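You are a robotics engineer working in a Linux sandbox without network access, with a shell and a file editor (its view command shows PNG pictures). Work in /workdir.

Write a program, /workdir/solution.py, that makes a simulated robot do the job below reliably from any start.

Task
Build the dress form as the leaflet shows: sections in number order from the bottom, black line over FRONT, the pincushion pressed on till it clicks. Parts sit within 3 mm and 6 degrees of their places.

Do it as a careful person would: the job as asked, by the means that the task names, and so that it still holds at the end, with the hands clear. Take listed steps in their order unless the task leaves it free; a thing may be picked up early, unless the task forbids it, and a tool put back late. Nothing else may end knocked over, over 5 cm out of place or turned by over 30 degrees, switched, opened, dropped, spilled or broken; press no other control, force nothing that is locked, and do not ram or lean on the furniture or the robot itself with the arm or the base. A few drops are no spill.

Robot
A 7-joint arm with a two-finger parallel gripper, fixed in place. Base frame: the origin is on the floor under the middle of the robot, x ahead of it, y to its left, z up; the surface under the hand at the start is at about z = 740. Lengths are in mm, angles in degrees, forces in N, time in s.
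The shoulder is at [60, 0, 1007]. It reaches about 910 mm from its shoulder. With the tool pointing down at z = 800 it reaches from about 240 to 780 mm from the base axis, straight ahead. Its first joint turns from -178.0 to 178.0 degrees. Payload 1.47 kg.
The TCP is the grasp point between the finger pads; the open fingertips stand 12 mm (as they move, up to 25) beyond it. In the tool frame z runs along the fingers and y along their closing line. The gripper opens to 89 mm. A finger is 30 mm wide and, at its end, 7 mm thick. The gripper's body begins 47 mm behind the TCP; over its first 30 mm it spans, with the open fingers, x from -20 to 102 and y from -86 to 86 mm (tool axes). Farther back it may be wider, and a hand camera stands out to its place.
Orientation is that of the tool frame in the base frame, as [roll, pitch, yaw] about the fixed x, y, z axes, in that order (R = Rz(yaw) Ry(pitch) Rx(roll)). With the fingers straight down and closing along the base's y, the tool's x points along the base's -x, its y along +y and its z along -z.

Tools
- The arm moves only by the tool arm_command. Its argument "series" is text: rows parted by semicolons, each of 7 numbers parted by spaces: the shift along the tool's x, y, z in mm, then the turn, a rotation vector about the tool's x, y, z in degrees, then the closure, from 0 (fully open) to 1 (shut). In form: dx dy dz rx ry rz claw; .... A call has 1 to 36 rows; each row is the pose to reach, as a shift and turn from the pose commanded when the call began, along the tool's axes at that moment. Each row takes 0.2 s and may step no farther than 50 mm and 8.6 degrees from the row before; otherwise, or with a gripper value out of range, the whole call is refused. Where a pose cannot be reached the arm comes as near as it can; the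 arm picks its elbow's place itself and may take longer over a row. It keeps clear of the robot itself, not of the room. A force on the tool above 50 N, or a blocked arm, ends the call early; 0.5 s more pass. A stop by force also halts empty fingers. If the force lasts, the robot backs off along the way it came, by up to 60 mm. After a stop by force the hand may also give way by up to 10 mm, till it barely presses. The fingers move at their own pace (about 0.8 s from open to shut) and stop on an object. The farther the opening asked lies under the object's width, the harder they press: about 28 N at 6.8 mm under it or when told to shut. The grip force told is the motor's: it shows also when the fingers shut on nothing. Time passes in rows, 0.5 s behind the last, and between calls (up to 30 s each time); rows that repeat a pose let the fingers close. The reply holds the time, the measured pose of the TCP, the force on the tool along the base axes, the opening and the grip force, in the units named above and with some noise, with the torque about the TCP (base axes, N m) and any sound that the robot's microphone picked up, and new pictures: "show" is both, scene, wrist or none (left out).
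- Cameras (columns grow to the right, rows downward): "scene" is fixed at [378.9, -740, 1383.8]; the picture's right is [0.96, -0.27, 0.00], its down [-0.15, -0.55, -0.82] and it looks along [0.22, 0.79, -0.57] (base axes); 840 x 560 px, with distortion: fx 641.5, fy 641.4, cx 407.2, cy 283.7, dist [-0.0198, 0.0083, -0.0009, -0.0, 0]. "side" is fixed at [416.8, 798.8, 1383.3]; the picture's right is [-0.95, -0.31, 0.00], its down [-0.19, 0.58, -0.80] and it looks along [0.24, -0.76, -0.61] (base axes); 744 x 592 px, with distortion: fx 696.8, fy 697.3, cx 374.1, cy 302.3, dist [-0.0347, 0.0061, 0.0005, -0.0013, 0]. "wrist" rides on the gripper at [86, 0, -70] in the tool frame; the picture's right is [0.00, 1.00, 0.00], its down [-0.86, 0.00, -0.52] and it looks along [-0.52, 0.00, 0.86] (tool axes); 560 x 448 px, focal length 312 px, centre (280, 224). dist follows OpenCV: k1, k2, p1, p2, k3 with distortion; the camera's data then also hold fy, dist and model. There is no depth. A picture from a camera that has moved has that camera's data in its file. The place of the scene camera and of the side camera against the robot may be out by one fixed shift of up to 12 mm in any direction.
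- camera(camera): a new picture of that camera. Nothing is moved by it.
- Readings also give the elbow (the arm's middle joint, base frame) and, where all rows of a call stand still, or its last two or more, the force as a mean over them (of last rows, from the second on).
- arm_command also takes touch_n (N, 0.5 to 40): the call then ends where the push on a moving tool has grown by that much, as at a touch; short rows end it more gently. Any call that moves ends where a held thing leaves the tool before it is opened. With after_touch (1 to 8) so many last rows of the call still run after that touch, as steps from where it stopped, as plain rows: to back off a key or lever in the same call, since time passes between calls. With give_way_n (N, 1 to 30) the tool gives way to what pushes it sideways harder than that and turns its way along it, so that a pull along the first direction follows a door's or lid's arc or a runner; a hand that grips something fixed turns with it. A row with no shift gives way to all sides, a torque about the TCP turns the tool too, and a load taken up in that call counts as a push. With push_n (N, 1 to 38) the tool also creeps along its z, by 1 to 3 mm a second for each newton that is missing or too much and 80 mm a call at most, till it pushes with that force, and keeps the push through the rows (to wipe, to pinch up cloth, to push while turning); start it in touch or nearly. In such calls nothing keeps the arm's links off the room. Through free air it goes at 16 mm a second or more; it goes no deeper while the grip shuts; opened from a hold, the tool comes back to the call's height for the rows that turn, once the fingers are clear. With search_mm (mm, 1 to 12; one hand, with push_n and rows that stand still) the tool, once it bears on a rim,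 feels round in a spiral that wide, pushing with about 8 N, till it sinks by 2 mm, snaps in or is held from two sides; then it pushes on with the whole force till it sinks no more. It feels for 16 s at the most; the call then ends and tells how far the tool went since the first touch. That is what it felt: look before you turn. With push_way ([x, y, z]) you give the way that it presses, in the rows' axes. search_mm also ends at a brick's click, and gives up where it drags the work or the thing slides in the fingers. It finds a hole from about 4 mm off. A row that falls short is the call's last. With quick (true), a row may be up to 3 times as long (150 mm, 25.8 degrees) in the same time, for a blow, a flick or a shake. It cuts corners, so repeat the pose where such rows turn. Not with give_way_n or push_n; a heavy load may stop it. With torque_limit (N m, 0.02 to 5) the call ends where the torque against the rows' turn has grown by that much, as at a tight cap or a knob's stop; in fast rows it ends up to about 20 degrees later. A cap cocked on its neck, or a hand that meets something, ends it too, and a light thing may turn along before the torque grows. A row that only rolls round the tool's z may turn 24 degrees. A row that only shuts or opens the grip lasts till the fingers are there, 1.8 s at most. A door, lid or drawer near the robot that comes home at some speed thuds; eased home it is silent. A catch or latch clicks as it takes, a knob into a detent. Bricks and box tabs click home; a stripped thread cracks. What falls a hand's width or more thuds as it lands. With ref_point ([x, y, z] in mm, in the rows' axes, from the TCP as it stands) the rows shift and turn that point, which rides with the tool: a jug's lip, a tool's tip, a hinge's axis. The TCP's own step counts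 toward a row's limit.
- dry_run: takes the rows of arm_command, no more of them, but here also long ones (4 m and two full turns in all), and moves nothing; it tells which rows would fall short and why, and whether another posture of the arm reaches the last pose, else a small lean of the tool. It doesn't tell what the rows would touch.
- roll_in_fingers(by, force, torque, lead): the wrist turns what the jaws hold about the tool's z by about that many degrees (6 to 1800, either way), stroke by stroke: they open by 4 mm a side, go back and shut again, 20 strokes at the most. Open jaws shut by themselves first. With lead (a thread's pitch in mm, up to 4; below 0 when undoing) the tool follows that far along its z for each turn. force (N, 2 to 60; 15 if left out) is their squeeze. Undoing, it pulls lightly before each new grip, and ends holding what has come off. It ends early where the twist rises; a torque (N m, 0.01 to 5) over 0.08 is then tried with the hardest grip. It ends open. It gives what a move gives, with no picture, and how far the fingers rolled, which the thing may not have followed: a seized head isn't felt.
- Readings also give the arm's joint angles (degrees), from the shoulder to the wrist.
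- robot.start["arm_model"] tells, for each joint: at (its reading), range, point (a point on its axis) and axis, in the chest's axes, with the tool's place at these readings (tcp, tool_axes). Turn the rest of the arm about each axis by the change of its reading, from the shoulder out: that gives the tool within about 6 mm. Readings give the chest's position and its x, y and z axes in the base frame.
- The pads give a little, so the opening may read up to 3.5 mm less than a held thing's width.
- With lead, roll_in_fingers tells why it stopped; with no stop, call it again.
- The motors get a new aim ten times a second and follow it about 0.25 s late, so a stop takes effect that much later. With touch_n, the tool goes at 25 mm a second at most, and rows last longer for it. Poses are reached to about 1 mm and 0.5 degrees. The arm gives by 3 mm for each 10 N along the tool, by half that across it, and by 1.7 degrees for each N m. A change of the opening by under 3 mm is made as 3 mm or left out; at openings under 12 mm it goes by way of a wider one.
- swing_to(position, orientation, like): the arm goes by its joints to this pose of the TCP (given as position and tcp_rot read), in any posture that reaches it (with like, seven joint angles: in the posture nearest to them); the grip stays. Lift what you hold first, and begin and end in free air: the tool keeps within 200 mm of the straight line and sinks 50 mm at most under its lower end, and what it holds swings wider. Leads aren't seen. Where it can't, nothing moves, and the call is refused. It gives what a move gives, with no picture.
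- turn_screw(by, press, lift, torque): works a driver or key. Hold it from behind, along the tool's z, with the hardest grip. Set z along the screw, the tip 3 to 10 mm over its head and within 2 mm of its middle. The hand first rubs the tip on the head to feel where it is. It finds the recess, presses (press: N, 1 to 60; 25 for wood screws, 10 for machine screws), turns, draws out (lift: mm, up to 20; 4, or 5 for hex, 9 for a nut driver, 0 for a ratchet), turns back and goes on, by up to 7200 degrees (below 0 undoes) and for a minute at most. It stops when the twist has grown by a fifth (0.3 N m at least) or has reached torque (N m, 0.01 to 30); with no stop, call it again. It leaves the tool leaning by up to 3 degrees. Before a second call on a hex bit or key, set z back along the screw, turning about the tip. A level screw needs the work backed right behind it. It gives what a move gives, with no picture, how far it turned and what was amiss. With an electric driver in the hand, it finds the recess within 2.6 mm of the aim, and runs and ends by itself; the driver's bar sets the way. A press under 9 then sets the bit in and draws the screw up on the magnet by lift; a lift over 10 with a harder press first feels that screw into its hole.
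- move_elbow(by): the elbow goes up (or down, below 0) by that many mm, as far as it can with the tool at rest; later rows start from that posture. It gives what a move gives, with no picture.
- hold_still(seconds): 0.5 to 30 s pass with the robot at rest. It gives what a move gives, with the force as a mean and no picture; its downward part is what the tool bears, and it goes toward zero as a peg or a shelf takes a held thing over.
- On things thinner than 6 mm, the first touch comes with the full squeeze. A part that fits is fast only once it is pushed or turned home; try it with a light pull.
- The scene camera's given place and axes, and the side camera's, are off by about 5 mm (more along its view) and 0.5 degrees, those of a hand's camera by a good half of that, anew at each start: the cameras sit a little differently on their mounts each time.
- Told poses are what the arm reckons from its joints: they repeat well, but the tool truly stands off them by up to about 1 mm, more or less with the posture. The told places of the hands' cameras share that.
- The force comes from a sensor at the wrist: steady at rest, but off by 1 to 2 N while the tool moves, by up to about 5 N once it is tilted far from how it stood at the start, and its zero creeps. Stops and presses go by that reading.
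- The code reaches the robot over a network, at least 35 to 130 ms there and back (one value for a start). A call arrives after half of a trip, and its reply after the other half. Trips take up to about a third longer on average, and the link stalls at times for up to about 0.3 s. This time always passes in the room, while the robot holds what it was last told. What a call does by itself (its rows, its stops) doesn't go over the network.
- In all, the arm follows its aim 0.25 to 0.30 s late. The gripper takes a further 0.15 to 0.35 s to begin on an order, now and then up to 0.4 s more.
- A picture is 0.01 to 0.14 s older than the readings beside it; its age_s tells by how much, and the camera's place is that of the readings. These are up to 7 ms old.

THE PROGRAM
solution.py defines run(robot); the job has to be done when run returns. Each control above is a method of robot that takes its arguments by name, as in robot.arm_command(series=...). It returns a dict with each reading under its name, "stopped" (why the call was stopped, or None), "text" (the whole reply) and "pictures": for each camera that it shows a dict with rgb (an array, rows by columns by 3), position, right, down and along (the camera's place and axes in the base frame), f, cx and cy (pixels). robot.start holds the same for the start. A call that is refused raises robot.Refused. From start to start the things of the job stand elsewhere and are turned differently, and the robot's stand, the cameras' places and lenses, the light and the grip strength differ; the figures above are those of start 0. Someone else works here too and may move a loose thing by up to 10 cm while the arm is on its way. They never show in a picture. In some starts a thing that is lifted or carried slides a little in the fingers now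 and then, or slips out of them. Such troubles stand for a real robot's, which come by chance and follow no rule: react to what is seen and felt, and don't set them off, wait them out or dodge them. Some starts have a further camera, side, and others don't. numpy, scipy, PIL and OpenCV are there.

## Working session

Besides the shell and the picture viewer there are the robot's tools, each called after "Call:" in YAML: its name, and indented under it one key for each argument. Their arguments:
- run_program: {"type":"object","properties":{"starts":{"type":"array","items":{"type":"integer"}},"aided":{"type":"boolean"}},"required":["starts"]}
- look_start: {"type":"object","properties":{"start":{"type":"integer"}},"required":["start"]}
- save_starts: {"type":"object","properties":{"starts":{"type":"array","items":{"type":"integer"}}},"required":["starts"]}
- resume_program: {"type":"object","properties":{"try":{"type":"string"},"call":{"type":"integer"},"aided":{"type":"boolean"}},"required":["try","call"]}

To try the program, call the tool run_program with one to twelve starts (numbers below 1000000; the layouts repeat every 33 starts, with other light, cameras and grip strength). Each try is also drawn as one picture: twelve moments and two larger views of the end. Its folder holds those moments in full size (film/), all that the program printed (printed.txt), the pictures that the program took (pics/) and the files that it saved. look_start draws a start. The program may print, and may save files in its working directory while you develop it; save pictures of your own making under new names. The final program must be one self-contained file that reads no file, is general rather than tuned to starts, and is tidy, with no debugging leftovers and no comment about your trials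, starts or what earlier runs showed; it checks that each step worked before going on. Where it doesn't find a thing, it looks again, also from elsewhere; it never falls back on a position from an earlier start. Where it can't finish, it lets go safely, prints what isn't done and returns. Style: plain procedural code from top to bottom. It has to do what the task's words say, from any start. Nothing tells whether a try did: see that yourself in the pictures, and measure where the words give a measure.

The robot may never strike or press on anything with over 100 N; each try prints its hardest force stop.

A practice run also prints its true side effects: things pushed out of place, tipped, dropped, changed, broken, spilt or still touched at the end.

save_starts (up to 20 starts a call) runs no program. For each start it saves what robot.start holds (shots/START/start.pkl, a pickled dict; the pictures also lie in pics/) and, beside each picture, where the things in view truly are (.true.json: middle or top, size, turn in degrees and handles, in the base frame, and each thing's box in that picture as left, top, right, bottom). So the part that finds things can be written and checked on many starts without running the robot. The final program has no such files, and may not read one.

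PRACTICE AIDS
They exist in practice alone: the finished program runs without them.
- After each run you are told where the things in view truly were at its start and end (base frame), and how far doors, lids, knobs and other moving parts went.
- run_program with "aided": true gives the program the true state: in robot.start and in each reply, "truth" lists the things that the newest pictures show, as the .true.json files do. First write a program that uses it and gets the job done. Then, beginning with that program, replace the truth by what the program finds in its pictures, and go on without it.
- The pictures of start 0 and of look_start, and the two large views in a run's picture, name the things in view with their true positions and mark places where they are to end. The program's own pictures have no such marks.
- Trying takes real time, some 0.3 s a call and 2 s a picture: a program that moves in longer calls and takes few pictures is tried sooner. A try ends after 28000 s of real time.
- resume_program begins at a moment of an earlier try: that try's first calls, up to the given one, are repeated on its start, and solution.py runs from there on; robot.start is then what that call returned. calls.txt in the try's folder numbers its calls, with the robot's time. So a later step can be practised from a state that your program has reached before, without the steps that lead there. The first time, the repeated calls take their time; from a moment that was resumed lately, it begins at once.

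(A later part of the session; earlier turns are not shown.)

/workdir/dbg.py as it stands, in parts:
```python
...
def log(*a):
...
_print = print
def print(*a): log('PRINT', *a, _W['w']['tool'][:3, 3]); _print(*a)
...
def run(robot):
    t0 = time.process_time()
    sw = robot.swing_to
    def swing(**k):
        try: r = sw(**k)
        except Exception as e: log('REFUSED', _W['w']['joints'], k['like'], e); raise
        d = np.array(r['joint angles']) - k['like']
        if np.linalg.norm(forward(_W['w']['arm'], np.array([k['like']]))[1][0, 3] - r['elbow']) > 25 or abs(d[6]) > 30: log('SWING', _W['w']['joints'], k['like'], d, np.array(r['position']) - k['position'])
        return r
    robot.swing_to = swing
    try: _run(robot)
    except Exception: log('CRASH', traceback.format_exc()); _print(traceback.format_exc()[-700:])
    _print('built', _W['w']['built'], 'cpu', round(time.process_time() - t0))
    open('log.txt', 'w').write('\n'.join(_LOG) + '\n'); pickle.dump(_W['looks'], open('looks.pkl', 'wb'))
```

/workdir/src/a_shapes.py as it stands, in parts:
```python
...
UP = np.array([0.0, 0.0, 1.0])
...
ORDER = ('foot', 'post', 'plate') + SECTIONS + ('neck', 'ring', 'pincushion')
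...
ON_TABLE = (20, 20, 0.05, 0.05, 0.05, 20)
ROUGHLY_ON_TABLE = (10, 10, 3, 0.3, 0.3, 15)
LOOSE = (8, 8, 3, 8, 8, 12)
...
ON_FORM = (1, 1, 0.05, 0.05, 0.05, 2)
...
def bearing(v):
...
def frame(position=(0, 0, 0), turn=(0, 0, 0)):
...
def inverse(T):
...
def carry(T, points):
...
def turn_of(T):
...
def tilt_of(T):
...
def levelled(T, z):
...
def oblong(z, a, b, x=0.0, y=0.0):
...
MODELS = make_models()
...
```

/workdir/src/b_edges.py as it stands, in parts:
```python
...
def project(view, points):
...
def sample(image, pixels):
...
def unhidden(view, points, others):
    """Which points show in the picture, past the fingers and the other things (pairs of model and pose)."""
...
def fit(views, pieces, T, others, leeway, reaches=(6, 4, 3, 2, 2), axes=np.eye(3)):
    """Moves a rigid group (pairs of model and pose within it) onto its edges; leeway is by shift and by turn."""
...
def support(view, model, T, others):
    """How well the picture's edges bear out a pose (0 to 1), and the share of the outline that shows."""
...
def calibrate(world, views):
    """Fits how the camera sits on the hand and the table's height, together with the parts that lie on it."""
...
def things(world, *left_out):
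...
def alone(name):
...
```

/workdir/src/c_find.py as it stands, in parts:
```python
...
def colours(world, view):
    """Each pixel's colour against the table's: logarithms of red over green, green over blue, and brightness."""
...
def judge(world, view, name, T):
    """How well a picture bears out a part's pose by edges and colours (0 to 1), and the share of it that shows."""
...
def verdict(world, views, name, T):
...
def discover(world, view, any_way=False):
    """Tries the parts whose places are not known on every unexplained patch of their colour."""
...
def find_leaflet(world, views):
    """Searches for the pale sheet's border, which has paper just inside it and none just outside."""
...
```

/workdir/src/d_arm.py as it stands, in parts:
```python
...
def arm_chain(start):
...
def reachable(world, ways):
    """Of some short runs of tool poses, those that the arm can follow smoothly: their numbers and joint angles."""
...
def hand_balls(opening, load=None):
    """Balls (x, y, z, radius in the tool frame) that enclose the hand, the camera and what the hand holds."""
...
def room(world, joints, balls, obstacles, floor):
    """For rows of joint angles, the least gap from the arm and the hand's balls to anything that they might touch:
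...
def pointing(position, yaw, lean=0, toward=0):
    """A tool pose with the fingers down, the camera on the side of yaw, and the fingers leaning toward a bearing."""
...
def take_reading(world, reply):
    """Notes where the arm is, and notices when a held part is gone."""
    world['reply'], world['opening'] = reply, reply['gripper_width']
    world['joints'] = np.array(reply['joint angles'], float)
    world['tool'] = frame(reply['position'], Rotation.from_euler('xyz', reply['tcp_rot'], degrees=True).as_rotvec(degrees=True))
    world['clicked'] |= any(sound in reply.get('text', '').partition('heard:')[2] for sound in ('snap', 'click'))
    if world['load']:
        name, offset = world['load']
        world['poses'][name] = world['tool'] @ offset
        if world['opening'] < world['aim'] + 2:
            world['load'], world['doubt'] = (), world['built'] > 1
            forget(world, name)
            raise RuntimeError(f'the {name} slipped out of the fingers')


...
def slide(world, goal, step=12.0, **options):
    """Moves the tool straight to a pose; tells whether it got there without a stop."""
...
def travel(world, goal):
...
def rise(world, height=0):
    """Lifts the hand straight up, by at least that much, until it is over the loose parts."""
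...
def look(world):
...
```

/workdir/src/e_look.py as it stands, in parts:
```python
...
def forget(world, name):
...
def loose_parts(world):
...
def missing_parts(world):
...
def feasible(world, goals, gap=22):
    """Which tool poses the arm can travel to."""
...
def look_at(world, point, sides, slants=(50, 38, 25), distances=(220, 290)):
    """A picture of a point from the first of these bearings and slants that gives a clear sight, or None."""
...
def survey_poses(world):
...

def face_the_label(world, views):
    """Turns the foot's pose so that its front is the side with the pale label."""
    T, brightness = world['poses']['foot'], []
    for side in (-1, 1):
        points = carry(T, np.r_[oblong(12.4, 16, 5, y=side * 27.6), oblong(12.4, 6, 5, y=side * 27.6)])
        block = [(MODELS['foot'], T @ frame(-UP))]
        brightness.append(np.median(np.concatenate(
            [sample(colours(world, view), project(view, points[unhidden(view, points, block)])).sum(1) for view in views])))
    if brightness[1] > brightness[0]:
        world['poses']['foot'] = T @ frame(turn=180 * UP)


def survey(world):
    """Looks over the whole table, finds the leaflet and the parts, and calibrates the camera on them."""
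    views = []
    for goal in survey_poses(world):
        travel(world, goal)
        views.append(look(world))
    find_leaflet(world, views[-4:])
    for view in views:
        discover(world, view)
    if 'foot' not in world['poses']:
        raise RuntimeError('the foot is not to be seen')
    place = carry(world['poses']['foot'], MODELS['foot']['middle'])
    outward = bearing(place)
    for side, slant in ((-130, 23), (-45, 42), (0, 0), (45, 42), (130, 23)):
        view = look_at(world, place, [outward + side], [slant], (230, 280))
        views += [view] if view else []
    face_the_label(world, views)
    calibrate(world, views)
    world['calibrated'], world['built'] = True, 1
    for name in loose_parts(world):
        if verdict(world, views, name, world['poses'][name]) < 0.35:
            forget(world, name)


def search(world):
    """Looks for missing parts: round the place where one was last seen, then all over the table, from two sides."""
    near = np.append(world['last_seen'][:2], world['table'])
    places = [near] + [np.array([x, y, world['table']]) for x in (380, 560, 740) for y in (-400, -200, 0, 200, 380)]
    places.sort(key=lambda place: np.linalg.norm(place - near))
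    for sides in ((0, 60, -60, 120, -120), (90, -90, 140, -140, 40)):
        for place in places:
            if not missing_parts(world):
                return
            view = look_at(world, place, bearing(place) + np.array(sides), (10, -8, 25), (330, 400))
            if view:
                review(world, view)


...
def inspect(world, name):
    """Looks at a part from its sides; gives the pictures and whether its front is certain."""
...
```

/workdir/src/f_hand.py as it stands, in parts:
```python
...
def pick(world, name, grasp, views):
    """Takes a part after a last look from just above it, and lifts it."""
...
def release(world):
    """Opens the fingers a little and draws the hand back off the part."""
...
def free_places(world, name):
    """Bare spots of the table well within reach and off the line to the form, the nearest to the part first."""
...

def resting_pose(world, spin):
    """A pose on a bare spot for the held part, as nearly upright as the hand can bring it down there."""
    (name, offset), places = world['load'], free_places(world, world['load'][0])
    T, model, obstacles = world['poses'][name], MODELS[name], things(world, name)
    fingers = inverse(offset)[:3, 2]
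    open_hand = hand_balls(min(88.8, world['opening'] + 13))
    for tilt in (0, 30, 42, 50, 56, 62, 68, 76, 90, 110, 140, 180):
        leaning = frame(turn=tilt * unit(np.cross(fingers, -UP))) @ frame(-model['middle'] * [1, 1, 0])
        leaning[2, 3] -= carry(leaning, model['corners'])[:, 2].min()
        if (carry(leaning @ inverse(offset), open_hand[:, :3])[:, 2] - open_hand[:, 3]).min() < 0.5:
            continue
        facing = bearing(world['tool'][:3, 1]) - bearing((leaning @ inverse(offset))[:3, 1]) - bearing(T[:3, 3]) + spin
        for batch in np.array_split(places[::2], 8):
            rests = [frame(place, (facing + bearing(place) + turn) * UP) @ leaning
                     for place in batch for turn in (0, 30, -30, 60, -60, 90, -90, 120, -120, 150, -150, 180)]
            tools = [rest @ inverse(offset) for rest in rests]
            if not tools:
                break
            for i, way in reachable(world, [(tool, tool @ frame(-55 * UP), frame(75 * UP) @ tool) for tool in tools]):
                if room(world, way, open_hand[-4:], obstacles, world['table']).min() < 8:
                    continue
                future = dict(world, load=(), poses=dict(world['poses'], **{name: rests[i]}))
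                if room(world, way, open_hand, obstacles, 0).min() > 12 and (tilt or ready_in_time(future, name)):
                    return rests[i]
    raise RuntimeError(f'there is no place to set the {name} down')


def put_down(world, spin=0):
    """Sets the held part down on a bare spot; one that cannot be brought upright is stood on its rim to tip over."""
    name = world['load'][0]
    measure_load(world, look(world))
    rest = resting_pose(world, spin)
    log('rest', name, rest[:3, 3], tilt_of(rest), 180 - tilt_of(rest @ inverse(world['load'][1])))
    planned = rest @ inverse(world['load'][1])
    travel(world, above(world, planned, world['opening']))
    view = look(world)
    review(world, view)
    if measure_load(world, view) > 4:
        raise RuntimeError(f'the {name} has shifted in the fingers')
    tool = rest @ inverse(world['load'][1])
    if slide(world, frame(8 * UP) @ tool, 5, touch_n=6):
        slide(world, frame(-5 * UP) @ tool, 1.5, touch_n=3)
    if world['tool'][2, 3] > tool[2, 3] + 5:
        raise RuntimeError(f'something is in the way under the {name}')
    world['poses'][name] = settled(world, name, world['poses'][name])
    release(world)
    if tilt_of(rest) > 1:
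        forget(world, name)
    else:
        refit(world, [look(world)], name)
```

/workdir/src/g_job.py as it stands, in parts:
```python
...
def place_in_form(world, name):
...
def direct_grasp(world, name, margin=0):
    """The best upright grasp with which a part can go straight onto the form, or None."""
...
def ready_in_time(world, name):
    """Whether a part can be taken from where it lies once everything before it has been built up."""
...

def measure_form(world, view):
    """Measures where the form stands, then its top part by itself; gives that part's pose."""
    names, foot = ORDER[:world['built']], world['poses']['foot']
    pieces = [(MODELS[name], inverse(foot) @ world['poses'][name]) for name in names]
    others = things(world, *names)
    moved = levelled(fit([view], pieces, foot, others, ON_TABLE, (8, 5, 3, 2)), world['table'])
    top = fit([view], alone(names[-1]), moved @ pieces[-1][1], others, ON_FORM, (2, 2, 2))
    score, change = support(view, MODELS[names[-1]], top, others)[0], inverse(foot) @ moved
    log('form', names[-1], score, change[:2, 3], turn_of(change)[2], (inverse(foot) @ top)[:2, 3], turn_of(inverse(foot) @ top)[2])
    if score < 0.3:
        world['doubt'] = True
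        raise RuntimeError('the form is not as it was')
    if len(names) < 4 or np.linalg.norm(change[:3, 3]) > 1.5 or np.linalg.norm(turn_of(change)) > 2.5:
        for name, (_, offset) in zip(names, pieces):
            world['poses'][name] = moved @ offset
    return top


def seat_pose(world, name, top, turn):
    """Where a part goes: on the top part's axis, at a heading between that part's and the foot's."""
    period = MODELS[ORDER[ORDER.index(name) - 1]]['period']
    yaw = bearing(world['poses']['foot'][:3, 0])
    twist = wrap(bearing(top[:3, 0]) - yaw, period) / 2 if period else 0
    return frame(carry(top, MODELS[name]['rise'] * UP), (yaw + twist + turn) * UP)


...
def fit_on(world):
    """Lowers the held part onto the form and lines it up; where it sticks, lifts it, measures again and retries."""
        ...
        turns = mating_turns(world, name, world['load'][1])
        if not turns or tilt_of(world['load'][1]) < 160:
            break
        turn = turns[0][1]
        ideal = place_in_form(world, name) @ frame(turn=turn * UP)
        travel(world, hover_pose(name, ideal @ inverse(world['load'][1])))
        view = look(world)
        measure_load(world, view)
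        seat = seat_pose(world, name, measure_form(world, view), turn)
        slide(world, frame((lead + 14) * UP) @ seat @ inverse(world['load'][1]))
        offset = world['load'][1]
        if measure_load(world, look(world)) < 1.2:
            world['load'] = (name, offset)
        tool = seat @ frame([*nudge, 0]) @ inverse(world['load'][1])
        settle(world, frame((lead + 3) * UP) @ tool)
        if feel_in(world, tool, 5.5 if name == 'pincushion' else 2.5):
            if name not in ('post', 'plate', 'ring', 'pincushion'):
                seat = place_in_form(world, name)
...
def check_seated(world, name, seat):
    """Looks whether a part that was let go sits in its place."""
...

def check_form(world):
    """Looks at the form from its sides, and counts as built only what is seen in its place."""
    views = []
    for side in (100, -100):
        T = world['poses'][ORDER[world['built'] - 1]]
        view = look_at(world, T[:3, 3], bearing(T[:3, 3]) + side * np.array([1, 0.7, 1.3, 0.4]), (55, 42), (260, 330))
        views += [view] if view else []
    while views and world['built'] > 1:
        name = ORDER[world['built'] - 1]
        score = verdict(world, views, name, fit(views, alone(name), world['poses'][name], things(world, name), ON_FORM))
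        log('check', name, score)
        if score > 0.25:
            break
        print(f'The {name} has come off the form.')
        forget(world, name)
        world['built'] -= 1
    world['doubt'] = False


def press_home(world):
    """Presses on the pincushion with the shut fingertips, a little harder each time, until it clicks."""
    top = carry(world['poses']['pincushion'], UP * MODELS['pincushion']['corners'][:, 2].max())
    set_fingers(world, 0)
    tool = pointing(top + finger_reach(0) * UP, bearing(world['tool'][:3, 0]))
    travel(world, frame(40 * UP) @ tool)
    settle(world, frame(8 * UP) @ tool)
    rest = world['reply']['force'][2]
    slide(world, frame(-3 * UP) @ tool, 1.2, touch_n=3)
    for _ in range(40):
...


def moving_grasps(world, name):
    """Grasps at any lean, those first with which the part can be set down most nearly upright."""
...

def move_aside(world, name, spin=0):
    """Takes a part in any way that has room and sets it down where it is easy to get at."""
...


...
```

View /workdir/runs/014_start0/film.png

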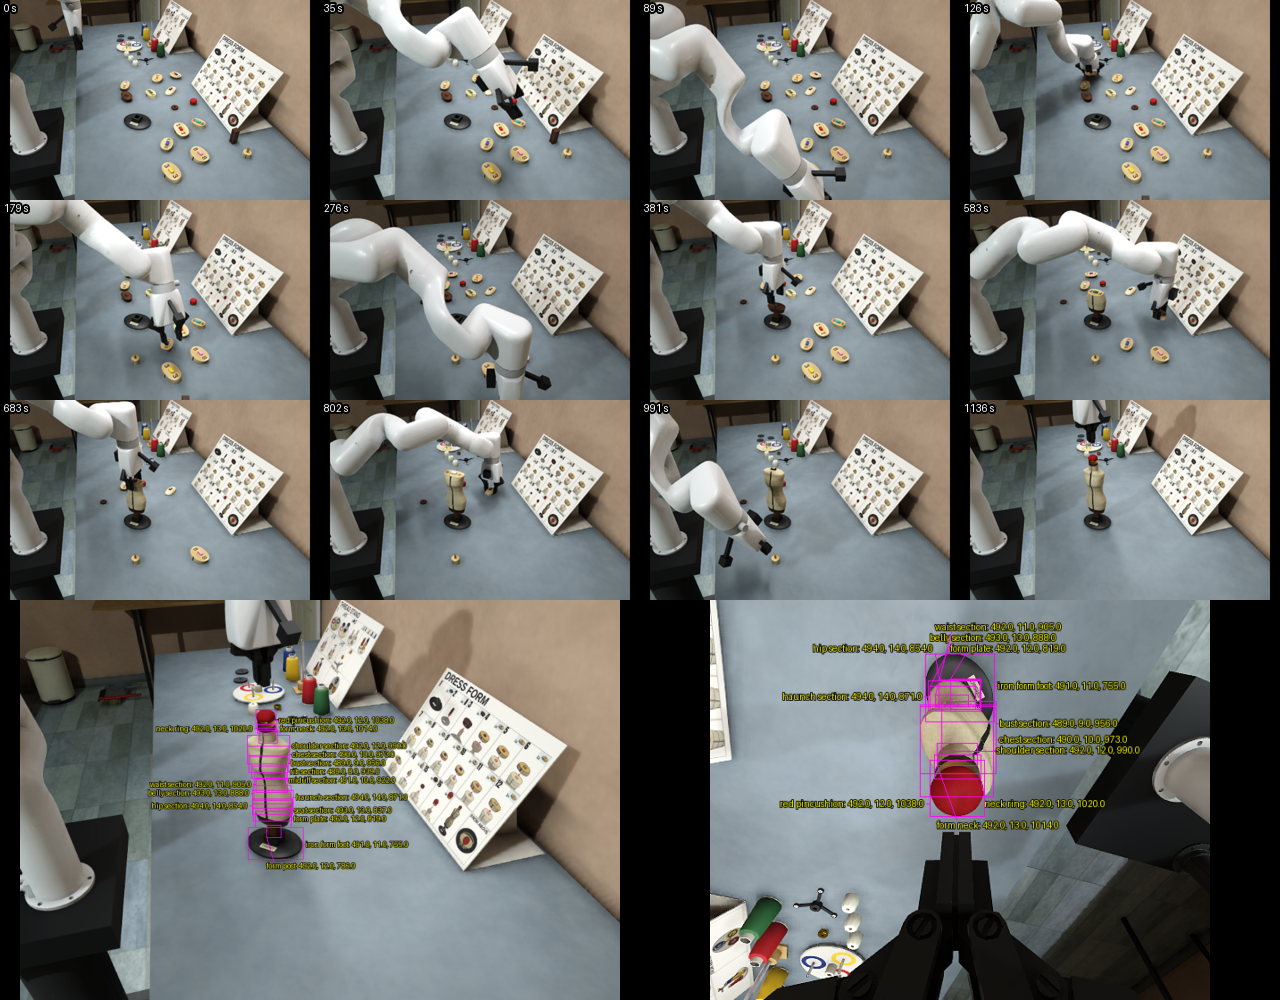

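```bash
cd /workdir; python3 - <<'E'
def sub(f,a,b,n=1):
    s=open(f).read(); assert s.count(a)>=1,(f,a); open(f,'w').write(s.replace(a,b) if n==0 else s.replace(a,b,n))
def cut(f,a,b,new):
    s=open(f).read(); i=s.index(a); j=s.index(b,i) if b else len(s); open(f,'w').write(s[:i]+new+s[j:])
cut('src/f_hand.py','def resting_pose','def put_down','''def leanings(world, balls):
    """Poses in which the held part touches a floor at the origin and the hand does not, the most upright first."""
    name, offset = world['load']
    model, found = MODELS[name], []
    turns = [frame(turn=[roll, 0, 0]) @ frame(turn=[0, lean, 0]) @ frame(turn=[180, 0, 0]) @ offset
             for lean in range(-52, 89, 2) for roll in (0, -6, 6, -12, 12, -20, 20)]
    for T in [np.eye(4)] + sorted(turns, key=tilt_of):
        T = frame(-carry(T, model['middle']) * [1, 1, 0] - carry(T, model['corners'])[:, 2].min() * UP) @ T
        gaps = carry(T @ inverse(offset), balls[:, :3])[:, 2] - balls[:, 3]
        if gaps.min() > 0.5 and gaps[-4:].min() > 8 and (not found or tilt_of(T) > 1.04 * tilt_of(found[-1]) + 2):
            found.append(T)
    return found


def resting_pose(world, spin):
    """A pose on a bare spot for the held part, as nearly upright as the hand can bring it down there."""
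    name, offset = world['load']
    places, obstacles = free_places(world, name), things(world, name)
    balls = hand_balls(min(88.8, world['opening'] + 13))
    facing = bearing(world['tool'][:3, 1]) - bearing(world['tool'][:3, 3]) + spin
    for leaning in leanings(world, balls):
        leaning = frame(turn=(facing - bearing((leaning @ inverse(offset))[:3, 1])) * UP) @ leaning
        for first in range(0, len(places), 40):
            rests = [frame(place, (bearing(place) + turn) * UP) @ leaning for place in places[first:first + 40:2]
                     for turn in (0, 30, -30, 60, -60, 90, -90, 120, -120, 150, -150, 180)]
            tools = [rest @ inverse(offset) for rest in rests]
            for i, way in reachable(world, [(tool, tool @ frame(-55 * UP), frame(75 * UP) @ tool) for tool in tools]):
                future = dict(world, load=(), poses=dict(world['poses'], **{name: rests[i]}))
                clear = room(world, way, balls, obstacles, world['table'] - 12).min() > 12
                if clear and (tilt_of(leaning) > 1 or ready_in_time(future, name)):
                    return rests[i]
    raise RuntimeError(f'there is no place to set the {name} down')


''')
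open('src/f_hand.py','a').write('''

def let_go(world):
    """Lowers the held part, however it sits in the fingers, until it touches; on a bare spot if there is a way."""
    name = world['load'][0]
    goals = np.array([pointing(place + 170 * UP, bearing(place)) for place in free_places(world, name)[:60:3]])
    try:
        for goal in goals[feasible(world, goals)][:1] if len(goals) else ():
            travel(world, goal)
    except (RuntimeError, world['robot'].Refused) as trouble:
        print('Trouble:', trouble)
    if world['load']:
        slide(world, frame((world['table'] + 28 - world['tool'][2, 3]) * UP) @ world['tool'], 4, touch_n=3)
        release(world)
        forget(world, name)
''')
cut('src/e_look.py','def face_the_label','def search','''def face_the_label(world, views):
    """Turns the foot's pose so that its front is the side with the pale label."""
    T, brightness = world['poses']['foot'], []
    for side in (-1, 1):
        points = carry(T, np.r_[oblong(12.4, 16, 5, y=side * 27.6), oblong(12.4, 6, 5, y=side * 27.6)])
        block = [(MODELS['foot'], T @ frame(-UP))]
        values = [sample(colours(world, view), project(view, points[unhidden(view, points, block)])) for view in views]
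        brightness.append(np.median(np.concatenate(values).sum(1)))
    if brightness[1] > brightness[0]:
        world['poses']['foot'] = T @ frame(turn=180 * UP)


def find_foot(world):
    """Measures the foot from all round and finds its front; gives the pictures."""
    if 'foot' not in world['poses']:
        search(world, ['foot'])
    if 'foot' not in world['poses']:
        raise RuntimeError('the foot is not to be found')
    views, place = [], carry(world['poses']['foot'], MODELS['foot']['middle'])
    for side, slant in ((-130, 23), (-45, 42), (0, 0), (45, 42), (130, 23)):
        view = look_at(world, place, [bearing(place) + side], [slant], (230, 280))
        views += [view] if view else []
    T = fit(views, alone('foot'), world['poses']['foot'], things(world, 'foot'), ROUGHLY_ON_TABLE)
    if len(views) < 2 or min(verdict(world, half, 'foot', T) for half in (views[:2], views[-2:])) < 0.25:
        forget(world, 'foot')
        raise RuntimeError('the foot has been moved')
    world['poses']['foot'] = levelled(fit(views, alone('foot'), T, things(world, 'foot'), ON_TABLE), world['table'])
    face_the_label(world, views)
    world['built'] = 1
    return views


def survey(world):
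    """Looks over the whole table, finds the leaflet and the parts, and calibrates the camera on them."""
    views = []
    for goal in survey_poses(world):
        travel(world, goal)
        views.append(look(world))
    find_leaflet(world, views[-4:])
    if 'leaflet' not in world['poses']:
        find_leaflet(world, views)
    for view in views:
        discover(world, view)
    views += find_foot(world)
    calibrate(world, views)
    world['calibrated'] = True
    for name in loose_parts(world):
        if verdict(world, views, name, world['poses'][name]) < 0.35:
            forget(world, name)


''')
sub('src/e_look.py','def search(world):','def search(world, names):')
sub('src/e_look.py',"            if not missing_parts(world):\n","            if all(name in world['poses'] for name in names):\n")
cut('src/g_job.py','def check_form','def press_home','''def look_on_top(world, views):
    """Looks whether the part that is due next has come to lie on the form, in its place or askew."""
    name = ORDER[world['built']]
    seat = place_in_form(world, name)
    raised = dict(world, table=seat[2, 3] + 3, poses=dict(world['poses']))
    for view in views:
        colours(world, view)
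        discover(raised, view, True)
    starts = [frame(lift * UP) @ seat for lift in (0, MODELS[name]['lead'])] + [raised['poses'].get(name, seat)]
    found = [fit(views, alone(name), T, things(world), LOOSE) for T in starts]
    scores = [min(judge(world, view, name, T)[0] for view in views) for T in found]
    log('ontop', name, scores, name in raised['poses'])
    if max(scores) > 0.3:
        world['poses'][name] = found[np.argmax(scores)]


def check_form(world):
    """Looks at the form from its sides, and counts as built only what is seen in its place."""
    views, place = [], world['poses'][ORDER[world['built'] - 1]][:3, 3] + 20 * UP
    for side in (70, -70):
        view = look_at(world, place, bearing(place) + side * np.array([1, 1.4, 0.6, 1.8]), (55, 42), (240, 320))
        views += [view] if view else []
    if not views:
        raise RuntimeError('the form cannot be seen from anywhere')
    follow_form(world, views)
    if world['built'] < len(ORDER) and ORDER[world['built']] not in world['poses']:
        look_on_top(world, views)
    while world['built']:
        name = ORDER[world['built'] - 1]
        score = verdict(world, views, name, fit(views, alone(name), world['poses'][name], things(world, name), ON_FORM))
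        log('check', name, score)
        if score > 0.22:
            break
        print(f'The {name} is no longer in its place.')
        forget(world, name)
        world['built'] -= 1
    world['doubt'] = False


''')
cut('src/g_job.py','def measure_form','def seat_pose','''def follow_form(world, views):
    """Fits the form as a whole and takes its new pose where it has moved; gives the pose of its top part."""
    names, foot = ORDER[:world['built']], world['poses']['foot']
    pieces = [(MODELS[name], inverse(foot) @ world['poses'][name]) for name in names]
    others = things(world, *names)
    moved = levelled(fit(views, pieces, foot, others, ON_TABLE, (8, 5, 3, 2)), world['table'])
    top = fit(views, alone(names[-1]), moved @ pieces[-1][1], others, ON_FORM, (2, 2, 2))
    score, change = support(views[-1], MODELS[names[-1]], top, others)[0], inverse(foot) @ moved
    log('form', names[-1], score, change[:2, 3], turn_of(change)[2], (inverse(foot) @ top)[:2, 3], turn_of(inverse(foot) @ top)[2])
    if score < 0.35:
        return None
    if len(names) < 4 or np.linalg.norm(change[:3, 3]) > 1.5 or np.linalg.norm(turn_of(change)) > 2.5:
        for name, (_, offset) in zip(names, pieces):
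            world['poses'][name] = moved @ offset
    return top


''')
sub('src/g_job.py','''gives the pose of its top part."""''','''gives its top part's pose, if seen."""''')
sub('src/g_job.py',"""        seat = seat_pose(world, name, measure_form(world, view), turn)
""","""        top = follow_form(world, [view])
        if top is None:
            world['doubt'] = True
            raise RuntimeError('the form is not as it was')
        seat = seat_pose(world, name, top, turn)
""")
sub('src/d_arm.py',"world['load'], world['doubt'] = (), world['built'] > 1","world['load'], world['doubt'] = (), True")
cut('src/g_job.py','def move_aside',None,'''def in_the_way(world, name):
    """The nearest loose part that can be taken, where the loose parts round about are what hinders a grasp."""
    place = world['poses'][name][:3, 3]
    near = sorted((np.linalg.norm(world['poses'][other][:3, 3] - place), other) for other in loose_parts(world))
    rest = dict(world['poses'])
    for count, (_, other) in enumerate(near[1:5]):
        del rest[other]
        if moving_grasps(dict(world, poses=rest), name):
            return next((other for _, other in near[count + 1:0:-1] if moving_grasps(world, other)), None)
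    return None


def move_aside(world, name, spin=0):
    """Takes a part in any way that has room and sets it down where it is easy to get at."""
    views, _ = inspect(world, name)
    found = moving_grasps(world, name)
    if not found:
        other = in_the_way(world, name)
        if other:
            return move_aside(world, other)
        world['put off'].add((name, world['built']))
        raise RuntimeError(f'the {name} cannot be taken where it lies')
    log('grasp', name, tilt_of(world['poses'][name]), world['poses'][name][:3, 3], found[0]['tool'][:3, 2], found[0]['tool'][2, 0], found[0]['width'], found[0]['cost'])
    pick(world, name, found[0], views)
    put_down(world, spin)


def add_part(world, name):
    """Puts the next part on the form, or else lays it where it can be seen and taken better."""
    if name not in world['poses']:
        raise RuntimeError(f'the {name} is not to be found')
    views, sure = inspect(world, name)
    grasp = direct_grasp(world, name)
    if not (sure and grasp):
        return move_aside(world, name, 0 if sure else 180)
    pick(world, name, grasp, views)
    world['clicked'] = False
    seat = fit_on(world)
    release(world)
    check_seated(world, name, seat)


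def next_step(world, failures):
    """Does whatever is most pressing. Parts that the growing form would block are moved while it is still low."""
    rise(world)
    if world['load']:
        return put_down(world) if failures < 3 else let_go(world)
    if not world['calibrated']:
        return survey(world)
    if not world['built']:
        return find_foot(world)
    if world['doubt']:
        return check_form(world)
    if world['built'] == len(ORDER):
        return press_home(world)
    search(world, missing_parts(world))
    for name in loose_parts(world):
        if (name, world['built']) not in world['put off'] and not ready_in_time(world, name):
            log('aside', name)
            return move_aside(world, name)
    return add_part(world, ORDER[world['built']])


def begin(robot):
    """What the program knows of the world, as it stands at the start."""
    world = {'robot': robot, 'arm': arm_chain(robot.start), 'mount': np.eye(4), 'table': 740.0, 'wall': 920.0,
             'poses': {}, 'built': 0, 'load': (), 'aim': 88.8, 'put off': set(),
             'calibrated': False, 'doubt': False, 'clicked': False, 'done': False}
    take_reading(world, robot.start)
    world['eye'] = carry(inverse(world['tool']), robot.start['pictures']['wrist']['position'])
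    world['last_seen'] = world['tool'][:3, 3]
    return world


def run(robot):
    world, failures = begin(robot), 0
    for _ in range(120):
        try:
            next_step(world, failures)
            failures = 0
        except (RuntimeError, robot.Refused) as trouble:
            print('Trouble:', trouble)
            failures += 1
        if world['done'] or failures > 7:
            break
    try:
        if world['load']:
            let_go(world)
        rise(world, 40)
    except (RuntimeError, robot.Refused) as trouble:
        print('Trouble:', trouble)
    if world['done']:
        print('The dress form is built, and the pincushion has clicked home.')
    else:
        print('Not done:', ', '.join(ORDER[world['built']:]) or 'pressing the pincushion home')
''')
sub('dbg.py',"    _print('built',","    _print('built',")
E
python3 t11.py | grep rest; python3 t13.py | grep -c NO; sh mk.sh
```

```text
  rest [ 459.97 -120.5   740.73] 0.0 [ 0.47  0.24 -0.85] [ 456.39 -121.87  771.94] [[ -20.69    9.23    0.    146.63   87.42   22.86 -129.55]] 0.18625926971435547
  rest [540.47 395.02 739.88] 0.0 [ 0.17  0.37 -0.91] [539.77 396.63 765.43] [[ 39.75  35.88   0.   109.39  38.74  16.31 -61.26]] 0.12911152839660645
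  rest [648.78 198.55 781.56] 79.7736316052099 [ 0.79  0.22 -0.58] [641.58 195.7  788.78] [[ 20.83  41.13   0.   128.71   6.11 -44.54 -26.1 ]] 0.10941910743713379
0
```

Call:
run_program:
  starts: [3,4,6,7,8,9,16,19]
  aided: true

```text
start 3: the program ran to its end; ended at 886 s after 608 calls; force stops 0; side effects: none; picture: runs/015_start3/film.png
truly, at the start (base frame, mm): iron form foot middle [589.0, 99.0, 755.0], turned -95.0 degrees; form post middle [758.0, -196.0, 774.0], turned -104.0 degrees; form plate middle [428.0, 116.0, 753.0], turned -11.0 degrees; seat section middle [669.0, -107.0, 751.0], turned -95.0 degrees; hip section middle [549.0, 235.0, 751.0], turned -131.0 degrees; haunch section middle [560.0, -217.0, 751.0], turned -34.0 degrees; belly section middle [641.0, 232.0, 751.0], turned -89.0 degrees; waist section middle [761.0, -33.0, 751.0], turned -108.0 degrees; midriff section middle [557.0, -50.0, 751.0], turned -127.0 degrees; rib section middle [781.0, 375.0, 751.0], turned -54.0 degrees; bust section middle [673.0, -223.0, 751.0], turned -72.0 degrees; chest section middle [639.0, 360.0, 751.0], turned -56.0 degrees; shoulder section middle [724.0, 226.0, 751.0], turned -76.0 degrees; form neck middle [859.0, -200.0, 759.0], turned -32.0 degrees; neck ring middle [711.0, 128.0, 744.0], turned -171.0 degrees; red pincushion middle [686.0, 16.0, 754.0], turned -149.0 degrees
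truly, at the end (base frame, mm): iron form foot middle [589.0, 99.0, 755.0], turned -95.0 degrees; form post middle [589.0, 99.0, 786.0], turned 175.0 degrees; form plate middle [589.0, 99.0, 819.0], turned 85.0 degrees; seat section middle [591.0, 99.0, 837.0], turned -95.0 degrees; hip section middle [592.0, 99.0, 854.0], turned -95.0 degrees; haunch section middle [592.0, 99.0, 871.0], turned -96.0 degrees; belly section middle [590.0, 99.0, 888.0], turned -96.0 degrees; waist section middle [589.0, 99.0, 905.0], turned -95.0 degrees; midriff section middle [587.0, 99.0, 922.0], turned -95.0 degrees; rib section middle [792.0, 472.0, 751.0], turned -54.0 degrees; bust section middle [673.0, -223.0, 751.0], turned -72.0 degrees; chest section middle [639.0, 360.0, 751.0], turned -56.0 degrees; shoulder section middle [480.0, 380.0, 751.0], turned -55.0 degrees; form neck middle [460.0, -119.0, 759.0], turned -4.0 degrees; neck ring middle [420.0, 261.0, 744.0], turned -176.0 degrees; red pincushion middle [421.0, -221.0, 754.0], turned -178.0 degrees
Trouble: the fingers did not close on the rib as they should
The rib is not where it was.
Trouble: the rib cannot be taken where it lies
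Trouble: the ring slipped out of the fingers
Trouble: the rib cannot be taken where it lies
Trouble: the rib cannot be taken where it lies
Trouble: the rib cannot be taken where it lies
Trouble: the rib cannot be taken where it lies
Trouble: the rib cannot be taken where it lies
Trouble: the rib cannot be taken where it lies
Trouble: the rib cannot be taken where it lies
Trouble: the rib cannot be taken where it lies
Trouble: the rib cannot be taken where it lies
Trouble: the rib cannot be taken where it lies
Trouble: the rib cannot be taken where it lies
Trouble: the rib cannot be taken where it lies
Trouble: the rib cannot be taken where it lies
Trouble: the rib cannot be taken where it lies
Trouble: the rib cannot be taken where it lies
Not done: rib, bust, chest, shoulder, neck, ring, pincushion
built 9 cpu 50

start 4: the program ran to its end; ended at 454 s after 290 calls; force stops 0; side effects: none; picture: runs/015_start4/film.png
truly, at the start (base frame, mm): iron form foot middle [531.0, -28.0, 755.0], turned -79.0 degrees; form post middle [435.0, -33.0, 774.0], turned 25.0 degrees; form plate middle [531.0, 126.0, 753.0], turned 74.0 degrees; seat section middle [612.0, -163.0, 751.0], turned -54.0 degrees; hip section middle [622.0, 276.0, 751.0], turned -113.0 degrees; haunch section middle [404.0, -200.0, 751.0], turned 102.0 degrees; belly section middle [611.0, 130.0, 751.0], turned -95.0 degrees; waist section middle [628.0, -266.0, 751.0], turned -92.0 degrees; midriff section middle [501.0, -217.0, 751.0], turned -116.0 degrees; rib section middle [826.0, 271.0, 751.0], turned 137.0 degrees; bust section middle [507.0, -319.0, 751.0], turned -72.0 degrees; chest section middle [391.0, 242.0, 751.0], turned -50.0 degrees; shoulder section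 middle [704.0, 149.0, 751.0], turned -116.0 degrees; form neck middle [671.0, -54.0, 759.0], turned -70.0 degrees; neck ring middle [665.0, 31.0, 744.0], turned 68.0 degrees; red pincushion middle [726.0, 20.0, 754.0], turned 88.0 degrees
truly, at the end (base frame, mm): iron form foot middle [531.0, -28.0, 755.0], turned -79.0 degrees; form post middle [435.0, -33.0, 774.0], turned 25.0 degrees; form plate middle [531.0, 126.0, 753.0], turned 74.0 degrees; seat section middle [612.0, -163.0, 751.0], turned -54.0 degrees; hip section middle [622.0, 276.0, 751.0], turned -113.0 degrees; haunch section middle [404.0, -200.0, 751.0], turned 102.0 degrees; belly section middle [611.0, 130.0, 751.0], turned -95.0 degrees; waist section middle [628.0, -266.0, 751.0], turned -92.0 degrees; midriff section middle [501.0, -217.0, 751.0], turned -116.0 degrees; rib section middle [826.0, 271.0, 751.0], turned 137.0 degrees; bust section middle [507.0, -319.0, 751.0], turned -72.0 degrees; chest section middle [391.0, 242.0, 751.0], turned -50.0 degrees; shoulder section middle [704.0, 149.0, 751.0], turned -116.0 degrees; form neck middle [671.0, -54.0, 759.0], turned -70.0 degrees; neck ring middle [665.0, 31.0, 744.0], turned 68.0 degrees; red pincushion middle [726.0, 20.0, 754.0], turned 88.0 degrees
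Trouble: the foot has been moved
Trouble: the foot has been moved
Trouble: the foot has been moved
Trouble: the foot has been moved
Trouble: the foot has been moved
Trouble: the foot has been moved
Trouble: the foot has been moved
Trouble: the foot has been moved
Not done: foot, post, plate, seat, hip, haunch, belly, waist, midriff, rib, bust, chest, shoulder, neck, ring, pincushion
built 0 cpu 17

start 6: the program ran to its end; ended at 429 s after 282 calls; force stops 0; side effects: none; picture: runs/015_start6/film.png
truly, at the start (base frame, mm): iron form foot middle [523.0, 16.0, 755.0], turned -23.0 degrees; form post middle [345.0, -7.0, 774.0], turned 67.0 degrees; form plate middle [444.0, 204.0, 753.0], turned -168.0 degrees; seat section middle [602.0, -132.0, 751.0], turned -90.0 degrees; hip section middle [622.0, 305.0, 751.0], turned -103.0 degrees; haunch section middle [442.0, -258.0, 751.0], turned -87.0 degrees; belly section middle [595.0, 164.0, 751.0], turned -129.0 degrees; waist section middle [681.0, -139.0, 751.0], turned -96.0 degrees; midriff section middle [512.0, -97.0, 751.0], turned 7.0 degrees; rib section middle [804.0, 291.0, 751.0], turned -99.0 degrees; bust section middle [593.0, -258.0, 751.0], turned -84.0 degrees; chest section middle [492.0, 310.0, 751.0], turned -63.0 degrees; shoulder section middle [688.0, 187.0, 751.0], turned -88.0 degrees; form neck middle [442.0, -145.0, 759.0], turned 14.0 degrees; neck ring middle [368.0, 53.0, 744.0], turned -22.0 degrees; red pincushion middle [658.0, 47.0, 754.0], turned 60.0 degrees
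truly, at the end (base frame, mm): iron form foot middle [523.0, 16.0, 755.0], turned -23.0 degrees; form post middle [345.0, -7.0, 774.0], turned 67.0 degrees; form plate middle [444.0, 204.0, 753.0], turned -168.0 degrees; seat section middle [602.0, -132.0, 751.0], turned -90.0 degrees; hip section middle [622.0, 305.0, 751.0], turned -103.0 degrees; haunch section middle [442.0, -258.0, 751.0], turned -87.0 degrees; belly section middle [595.0, 164.0, 751.0], turned -129.0 degrees; waist section middle [681.0, -139.0, 751.0], turned -96.0 degrees; midriff section middle [512.0, -97.0, 751.0], turned 7.0 degrees; rib section middle [804.0, 291.0, 751.0], turned -99.0 degrees; bust section middle [593.0, -258.0, 751.0], turned -84.0 degrees; chest section middle [492.0, 310.0, 751.0], turned -63.0 degrees; shoulder section middle [688.0, 187.0, 751.0], turned -88.0 degrees; form neck middle [442.0, -145.0, 759.0], turned 14.0 degrees; neck ring middle [368.0, 53.0, 744.0], turned -22.0 degrees; red pincushion middle [658.0, 47.0, 754.0], turned 60.0 degrees
Trouble: the foot has been moved
Trouble: the foot has been moved
Trouble: the foot has been moved
Trouble: the foot has been moved
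Trouble: the foot has been moved
Trouble: the foot has been moved
Trouble: the foot has been moved
Trouble: the foot has been moved
Not done: foot, post, plate, seat, hip, haunch, belly, waist, midriff, rib, bust, chest, shoulder, neck, ring, pincushion
built 0 cpu 16

start 7: the program ran to its end; ended at 1106 s after 759 calls; force stops 0; side effects: none; picture: runs/015_start7/film.png
truly, at the start (base frame, mm): iron form foot middle [540.0, 80.0, 755.0], turned -90.0 degrees; form post middle [861.0, -169.0, 774.0], turned 3.0 degrees; form plate middle [358.0, 141.0, 753.0], turned -43.0 degrees; seat section middle [616.0, -94.0, 751.0], turned -88.0 degrees; hip section middle [630.0, 349.0, 751.0], turned -101.0 degrees; haunch section middle [452.0, -226.0, 751.0], turned -106.0 degrees; belly section middle [580.0, 218.0, 751.0], turned -81.0 degrees; waist section middle [645.0, 0.0, 751.0], turned 4.0 degrees; midriff section middle [398.0, -11.0, 751.0], turned 58.0 degrees; rib section middle [755.0, 379.0, 751.0], turned -68.0 degrees; bust section middle [573.0, -280.0, 751.0], turned 39.0 degrees; chest section middle [428.0, 289.0, 751.0], turned -111.0 degrees; shoulder section middle [709.0, 234.0, 751.0], turned -111.0 degrees; form neck middle [716.0, -104.0, 759.0], turned -172.0 degrees; neck ring middle [678.0, 79.0, 744.0], turned 7.0 degrees; red pincushion middle [717.0, -2.0, 754.0], turned -71.0 degrees
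truly, at the end (base frame, mm): iron form foot middle [540.0, 80.0, 755.0], turned -90.0 degrees; form post middle [540.0, 80.0, 786.0], turned 0.0 degrees; form plate middle [540.0, 81.0, 819.0], turned 90.0 degrees; seat section middle [542.0, 81.0, 837.0], turned -89.0 degrees; hip section middle [542.0, 81.0, 854.0], turned -89.0 degrees; haunch section middle [543.0, 81.0, 871.0], turned -89.0 degrees; belly section middle [541.0, 80.0, 888.0], turned -89.0 degrees; waist section middle [540.0, 81.0, 905.0], turned -89.0 degrees; midriff section middle [538.0, 80.0, 922.0], turned -89.0 degrees; rib section middle [535.0, 81.0, 939.0], turned -90.0 degrees; bust section middle [536.0, 80.0, 956.0], turned -90.0 degrees; chest section middle [538.0, 80.0, 973.0], turned -90.0 degrees; shoulder section middle [540.0, 80.0, 990.0], turned -90.0 degrees; form neck middle [541.0, 80.0, 1014.0], turned -90.0 degrees; neck ring middle [540.0, 80.0, 1020.0], turned -79.0 degrees; red pincushion middle [540.0, 80.0, 1038.0], turned -36.0 degrees
The dress form is built, and the pincushion has clicked home.
built 16 cpu 36

start 8: the program ran to its end; ended at 446 s after 282 calls; force stops 0; side effects: none; picture: runs/015_start8/film.png
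truly, at the start (base frame, mm): iron form foot middle [520.0, 34.0, 755.0], turned -9.0 degrees; form post middle [751.0, -110.0, 774.0], turned 44.0 degrees; form plate middle [481.0, 164.0, 753.0], turned 119.0 degrees; seat section middle [651.0, -123.0, 751.0], turned -81.0 degrees; hip section middle [671.0, 354.0, 751.0], turned -93.0 degrees; haunch section middle [495.0, -224.0, 751.0], turned -67.0 degrees; belly section middle [630.0, 223.0, 751.0], turned 66.0 degrees; waist section middle [662.0, -19.0, 751.0], turned -77.0 degrees; midriff section middle [469.0, -82.0, 751.0], turned -75.0 degrees; rib section middle [769.0, 351.0, 751.0], turned -68.0 degrees; bust section middle [599.0, -242.0, 751.0], turned -70.0 degrees; chest section middle [459.0, 301.0, 751.0], turned -86.0 degrees; shoulder section middle [731.0, 144.0, 751.0], turned -128.0 degrees; form neck middle [828.0, -246.0, 759.0], turned -145.0 degrees; neck ring middle [746.0, 236.0, 744.0], turned 134.0 degrees; red pincushion middle [750.0, -32.0, 754.0], turned -2.0 degrees
truly, at the end (base frame, mm): iron form foot middle [520.0, 34.0, 755.0], turned -9.0 degrees; form post middle [751.0, -110.0, 774.0], turned 44.0 degrees; form plate middle [481.0, 164.0, 753.0], turned 119.0 degrees; seat section middle [651.0, -123.0, 751.0], turned -81.0 degrees; hip section middle [671.0, 354.0, 751.0], turned -93.0 degrees; haunch section middle [495.0, -224.0, 751.0], turned -67.0 degrees; belly section middle [630.0, 223.0, 751.0], turned 66.0 degrees; waist section middle [662.0, -19.0, 751.0], turned -77.0 degrees; midriff section middle [469.0, -82.0, 751.0], turned -75.0 degrees; rib section middle [769.0, 351.0, 751.0], turned -68.0 degrees; bust section middle [599.0, -242.0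, 751.0], turned -70.0 degrees; chest section middle [459.0, 301.0, 751.0], turned -86.0 degrees; shoulder section middle [731.0, 144.0, 751.0], turned -128.0 degrees; form neck middle [828.0, -246.0, 759.0], turned -145.0 degrees; neck ring middle [746.0, 236.0, 744.0], turned 134.0 degrees; red pincushion middle [750.0, -32.0, 754.0], turned -2.0 degrees
Trouble: the foot has been moved
Trouble: the foot has been moved
Trouble: the foot has been moved
Trouble: the foot has been moved
Trouble: the foot has been moved
Trouble: the foot has been moved
Trouble: the foot has been moved
Trouble: the foot has been moved
Not done: foot, post, plate, seat, hip, haunch, belly, waist, midriff, rib, bust, chest, shoulder, neck, ring, pincushion
built 0 cpu 20

start 9: the program ran to its end; ended at 939 s after 678 calls; force stops 0; side effects: none; picture: runs/015_start9/film.png
truly, at the start (base frame, mm): iron form foot middle [553.0, -129.0, 755.0], turned 87.0 degrees; form post middle [457.0, -144.0, 774.0], turned 103.0 degrees; form plate middle [424.0, -24.0, 753.0], turned 115.0 degrees; seat section middle [595.0, -282.0, 751.0], turned -85.0 degrees; hip section middle [626.0, 180.0, 751.0], turned -89.0 degrees; haunch section middle [458.0, -380.0, 751.0], turned -92.0 degrees; belly section middle [539.0, 12.0, 751.0], turned -119.0 degrees; waist section middle [701.0, -235.0, 751.0], turned -90.0 degrees; midriff section middle [482.0, -253.0, 751.0], turned -104.0 degrees; rib section middle [708.0, 183.0, 751.0], turned -91.0 degrees; bust section middle [557.0, -396.0, 751.0], turned -119.0 degrees; chest section middle [474.0, 164.0, 751.0], turned -72.0 degrees; shoulder section middle [653.0, 27.0, 751.0], turned -85.0 degrees; form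 neck middle [654.0, -107.0, 759.0], turned 147.0 degrees; neck ring middle [703.0, -382.0, 744.0], turned 143.0 degrees; red pincushion middle [737.0, -120.0, 754.0], turned -146.0 degrees
truly, at the end (base frame, mm): iron form foot middle [553.0, -129.0, 755.0], turned 87.0 degrees; form post middle [553.0, -128.0, 786.0], turned 177.0 degrees; form plate middle [554.0, -128.0, 819.0], turned 87.0 degrees; seat section middle [552.0, -128.0, 837.0], turned 87.0 degrees; hip section middle [551.0, -128.0, 854.0], turned 87.0 degrees; haunch section middle [551.0, -128.0, 871.0], turned 87.0 degrees; belly section middle [553.0, -128.0, 888.0], turned 87.0 degrees; waist section middle [554.0, -128.0, 905.0], turned 87.0 degrees; midriff section middle [556.0, -128.0, 922.0], turned 87.0 degrees; rib section middle [559.0, -128.0, 939.0], turned 87.0 degrees; bust section middle [558.0, -128.0, 956.0], turned 86.0 degrees; chest section middle [556.0, -128.0, 973.0], turned 86.0 degrees; shoulder section middle [554.0, -128.0, 990.0], turned 87.0 degrees; form neck middle [553.0, -127.0, 1014.0], turned 86.0 degrees; neck ring middle [554.0, -127.0, 1020.0], turned -111.0 degrees; red pincushion middle [554.0, -127.0, 1038.0], turned -63.0 degrees
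The dress form is built, and the pincushion has clicked home.
built 16 cpu 33

start 16: the program ran to its end; ended at 450 s after 289 calls; force stops 0; side effects: none; picture: runs/015_start16/film.png
truly, at the start (base frame, mm): iron form foot middle [540.0, -20.0, 755.0], turned -90.0 degrees; form post middle [530.0, 122.0, 774.0], turned 9.0 degrees; form plate middle [361.0, 131.0, 753.0], turned 19.0 degrees; seat section middle [614.0, -147.0, 751.0], turned -85.0 degrees; hip section middle [622.0, 262.0, 751.0], turned -93.0 degrees; haunch section middle [433.0, -317.0, 751.0], turned -3.0 degrees; belly section middle [608.0, 96.0, 751.0], turned -90.0 degrees; waist section middle [720.0, -149.0, 751.0], turned -86.0 degrees; midriff section middle [443.0, -138.0, 751.0], turned -47.0 degrees; rib section middle [728.0, 265.0, 751.0], turned 32.0 degrees; bust section middle [715.0, -291.0, 751.0], turned -76.0 degrees; chest section middle [496.0, 213.0, 751.0], turned 80.0 degrees; shoulder section middle [724.0, 150.0, 751.0], turned -86.0 degrees; form neck middle [676.0, -395.0, 759.0], turned 23.0 degrees; neck ring middle [433.0, -13.0, 744.0], turned -15.0 degrees; red pincushion middle [632.0, -51.0, 754.0], turned -168.0 degrees
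truly, at the end (base frame, mm): iron form foot middle [540.0, -20.0, 755.0], turned -90.0 degrees; form post middle [530.0, 122.0, 774.0], turned 9.0 degrees; form plate middle [361.0, 131.0, 753.0], turned 19.0 degrees; seat section middle [614.0, -147.0, 751.0], turned -85.0 degrees; hip section middle [622.0, 262.0, 751.0], turned -93.0 degrees; haunch section middle [433.0, -317.0, 751.0], turned -3.0 degrees; belly section middle [608.0, 96.0, 751.0], turned -90.0 degrees; waist section middle [720.0, -149.0, 751.0], turned -86.0 degrees; midriff section middle [443.0, -138.0, 751.0], turned -47.0 degrees; rib section middle [728.0, 265.0, 751.0], turned 32.0 degrees; bust section middle [715.0, -291.0, 751.0], turned -76.0 degrees; chest section middle [496.0, 213.0, 751.0], turned 80.0 degrees; shoulder section middle [724.0, 150.0, 751.0], turned -86.0 degrees; form neck middle [676.0, -395.0, 759.0], turned 23.0 degrees; neck ring middle [433.0, -13.0, 744.0], turned -15.0 degrees; red pincushion middle [632.0, -51.0, 754.0], turned -168.0 degrees
Trouble: the foot has been moved
Trouble: the foot has been moved
Trouble: the foot has been moved
Trouble: the foot has been moved
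Trouble: the foot has been moved
Trouble: the foot has been moved
Trouble: the foot has been moved
Trouble: the foot has been moved
Not done: foot, post, plate, seat, hip, haunch, belly, waist, midriff, rib, bust, chest, shoulder, neck, ring, pincushion
built 0 cpu 20

start 19: the program ran to its end; ended at 442 s after 291 calls; force stops 0; side effects: none; picture: runs/015_start19/film.png
truly, at the start (base frame, mm): iron form foot middle [591.0, -36.0, 755.0], turned 163.0 degrees; form post middle [758.0, -138.0, 774.0], turned -73.0 degrees; form plate middle [405.0, -2.0, 753.0], turned -87.0 degrees; seat section middle [619.0, -172.0, 751.0], turned -70.0 degrees; hip section middle [624.0, 279.0, 751.0], turned -92.0 degrees; haunch section middle [421.0, -273.0, 751.0], turned -89.0 degrees; belly section middle [596.0, 111.0, 751.0], turned -104.0 degrees; waist section middle [636.0, -273.0, 751.0], turned -89.0 degrees; midriff section middle [401.0, -165.0, 751.0], turned -93.0 degrees; rib section middle [704.0, 236.0, 751.0], turned -81.0 degrees; bust section middle [511.0, -323.0, 751.0], turned -109.0 degrees; chest section middle [499.0, 178.0, 751.0], turned -57.0 degrees; shoulder section middle [708.0, 107.0, 751.0], turned -103.0 degrees; form neck middle [477.0, -427.0, 759.0], turned 85.0 degrees; neck ring middle [768.0, 334.0, 744.0], turned 87.0 degrees; red pincushion middle [726.0, -43.0, 754.0], turned 56.0 degrees
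truly, at the end (base frame, mm): iron form foot middle [591.0, -36.0, 755.0], turned 163.0 degrees; form post middle [758.0, -138.0, 774.0], turned -73.0 degrees; form plate middle [405.0, -2.0, 753.0], turned -87.0 degrees; seat section middle [619.0, -172.0, 751.0], turned -70.0 degrees; hip section middle [624.0, 279.0, 751.0], turned -92.0 degrees; haunch section middle [421.0, -273.0, 751.0], turned -89.0 degrees; belly section middle [596.0, 111.0, 751.0], turned -104.0 degrees; waist section middle [636.0, -273.0, 751.0], turned -89.0 degrees; midriff section middle [401.0, -165.0, 751.0], turned -93.0 degrees; rib section middle [704.0, 236.0, 751.0], turned -81.0 degrees; bust section middle [511.0, -323.0, 751.0], turned -109.0 degrees; chest section middle [499.0, 178.0, 751.0], turned -57.0 degrees; shoulder section middle [708.0, 107.0, 751.0], turned -103.0 degrees; form neck middle [477.0, -427.0, 759.0], turned 85.0 degrees; neck ring middle [768.0, 334.0, 744.0], turned 87.0 degrees; red pincushion middle [726.0, -43.0, 754.0], turned 56.0 degrees
Trouble: the foot has been moved
Trouble: the foot has been moved
Trouble: the foot has been moved
Trouble: the foot has been moved
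Trouble: the foot has been moved
Trouble: the foot has been moved
Trouble: the foot has been moved
Trouble: the foot has been moved
Not done: foot, post, plate, seat, hip, haunch, belly, waist, midriff, rib, bust, chest, shoulder, neck, ring, pincushion
built 0 cpu 18
```

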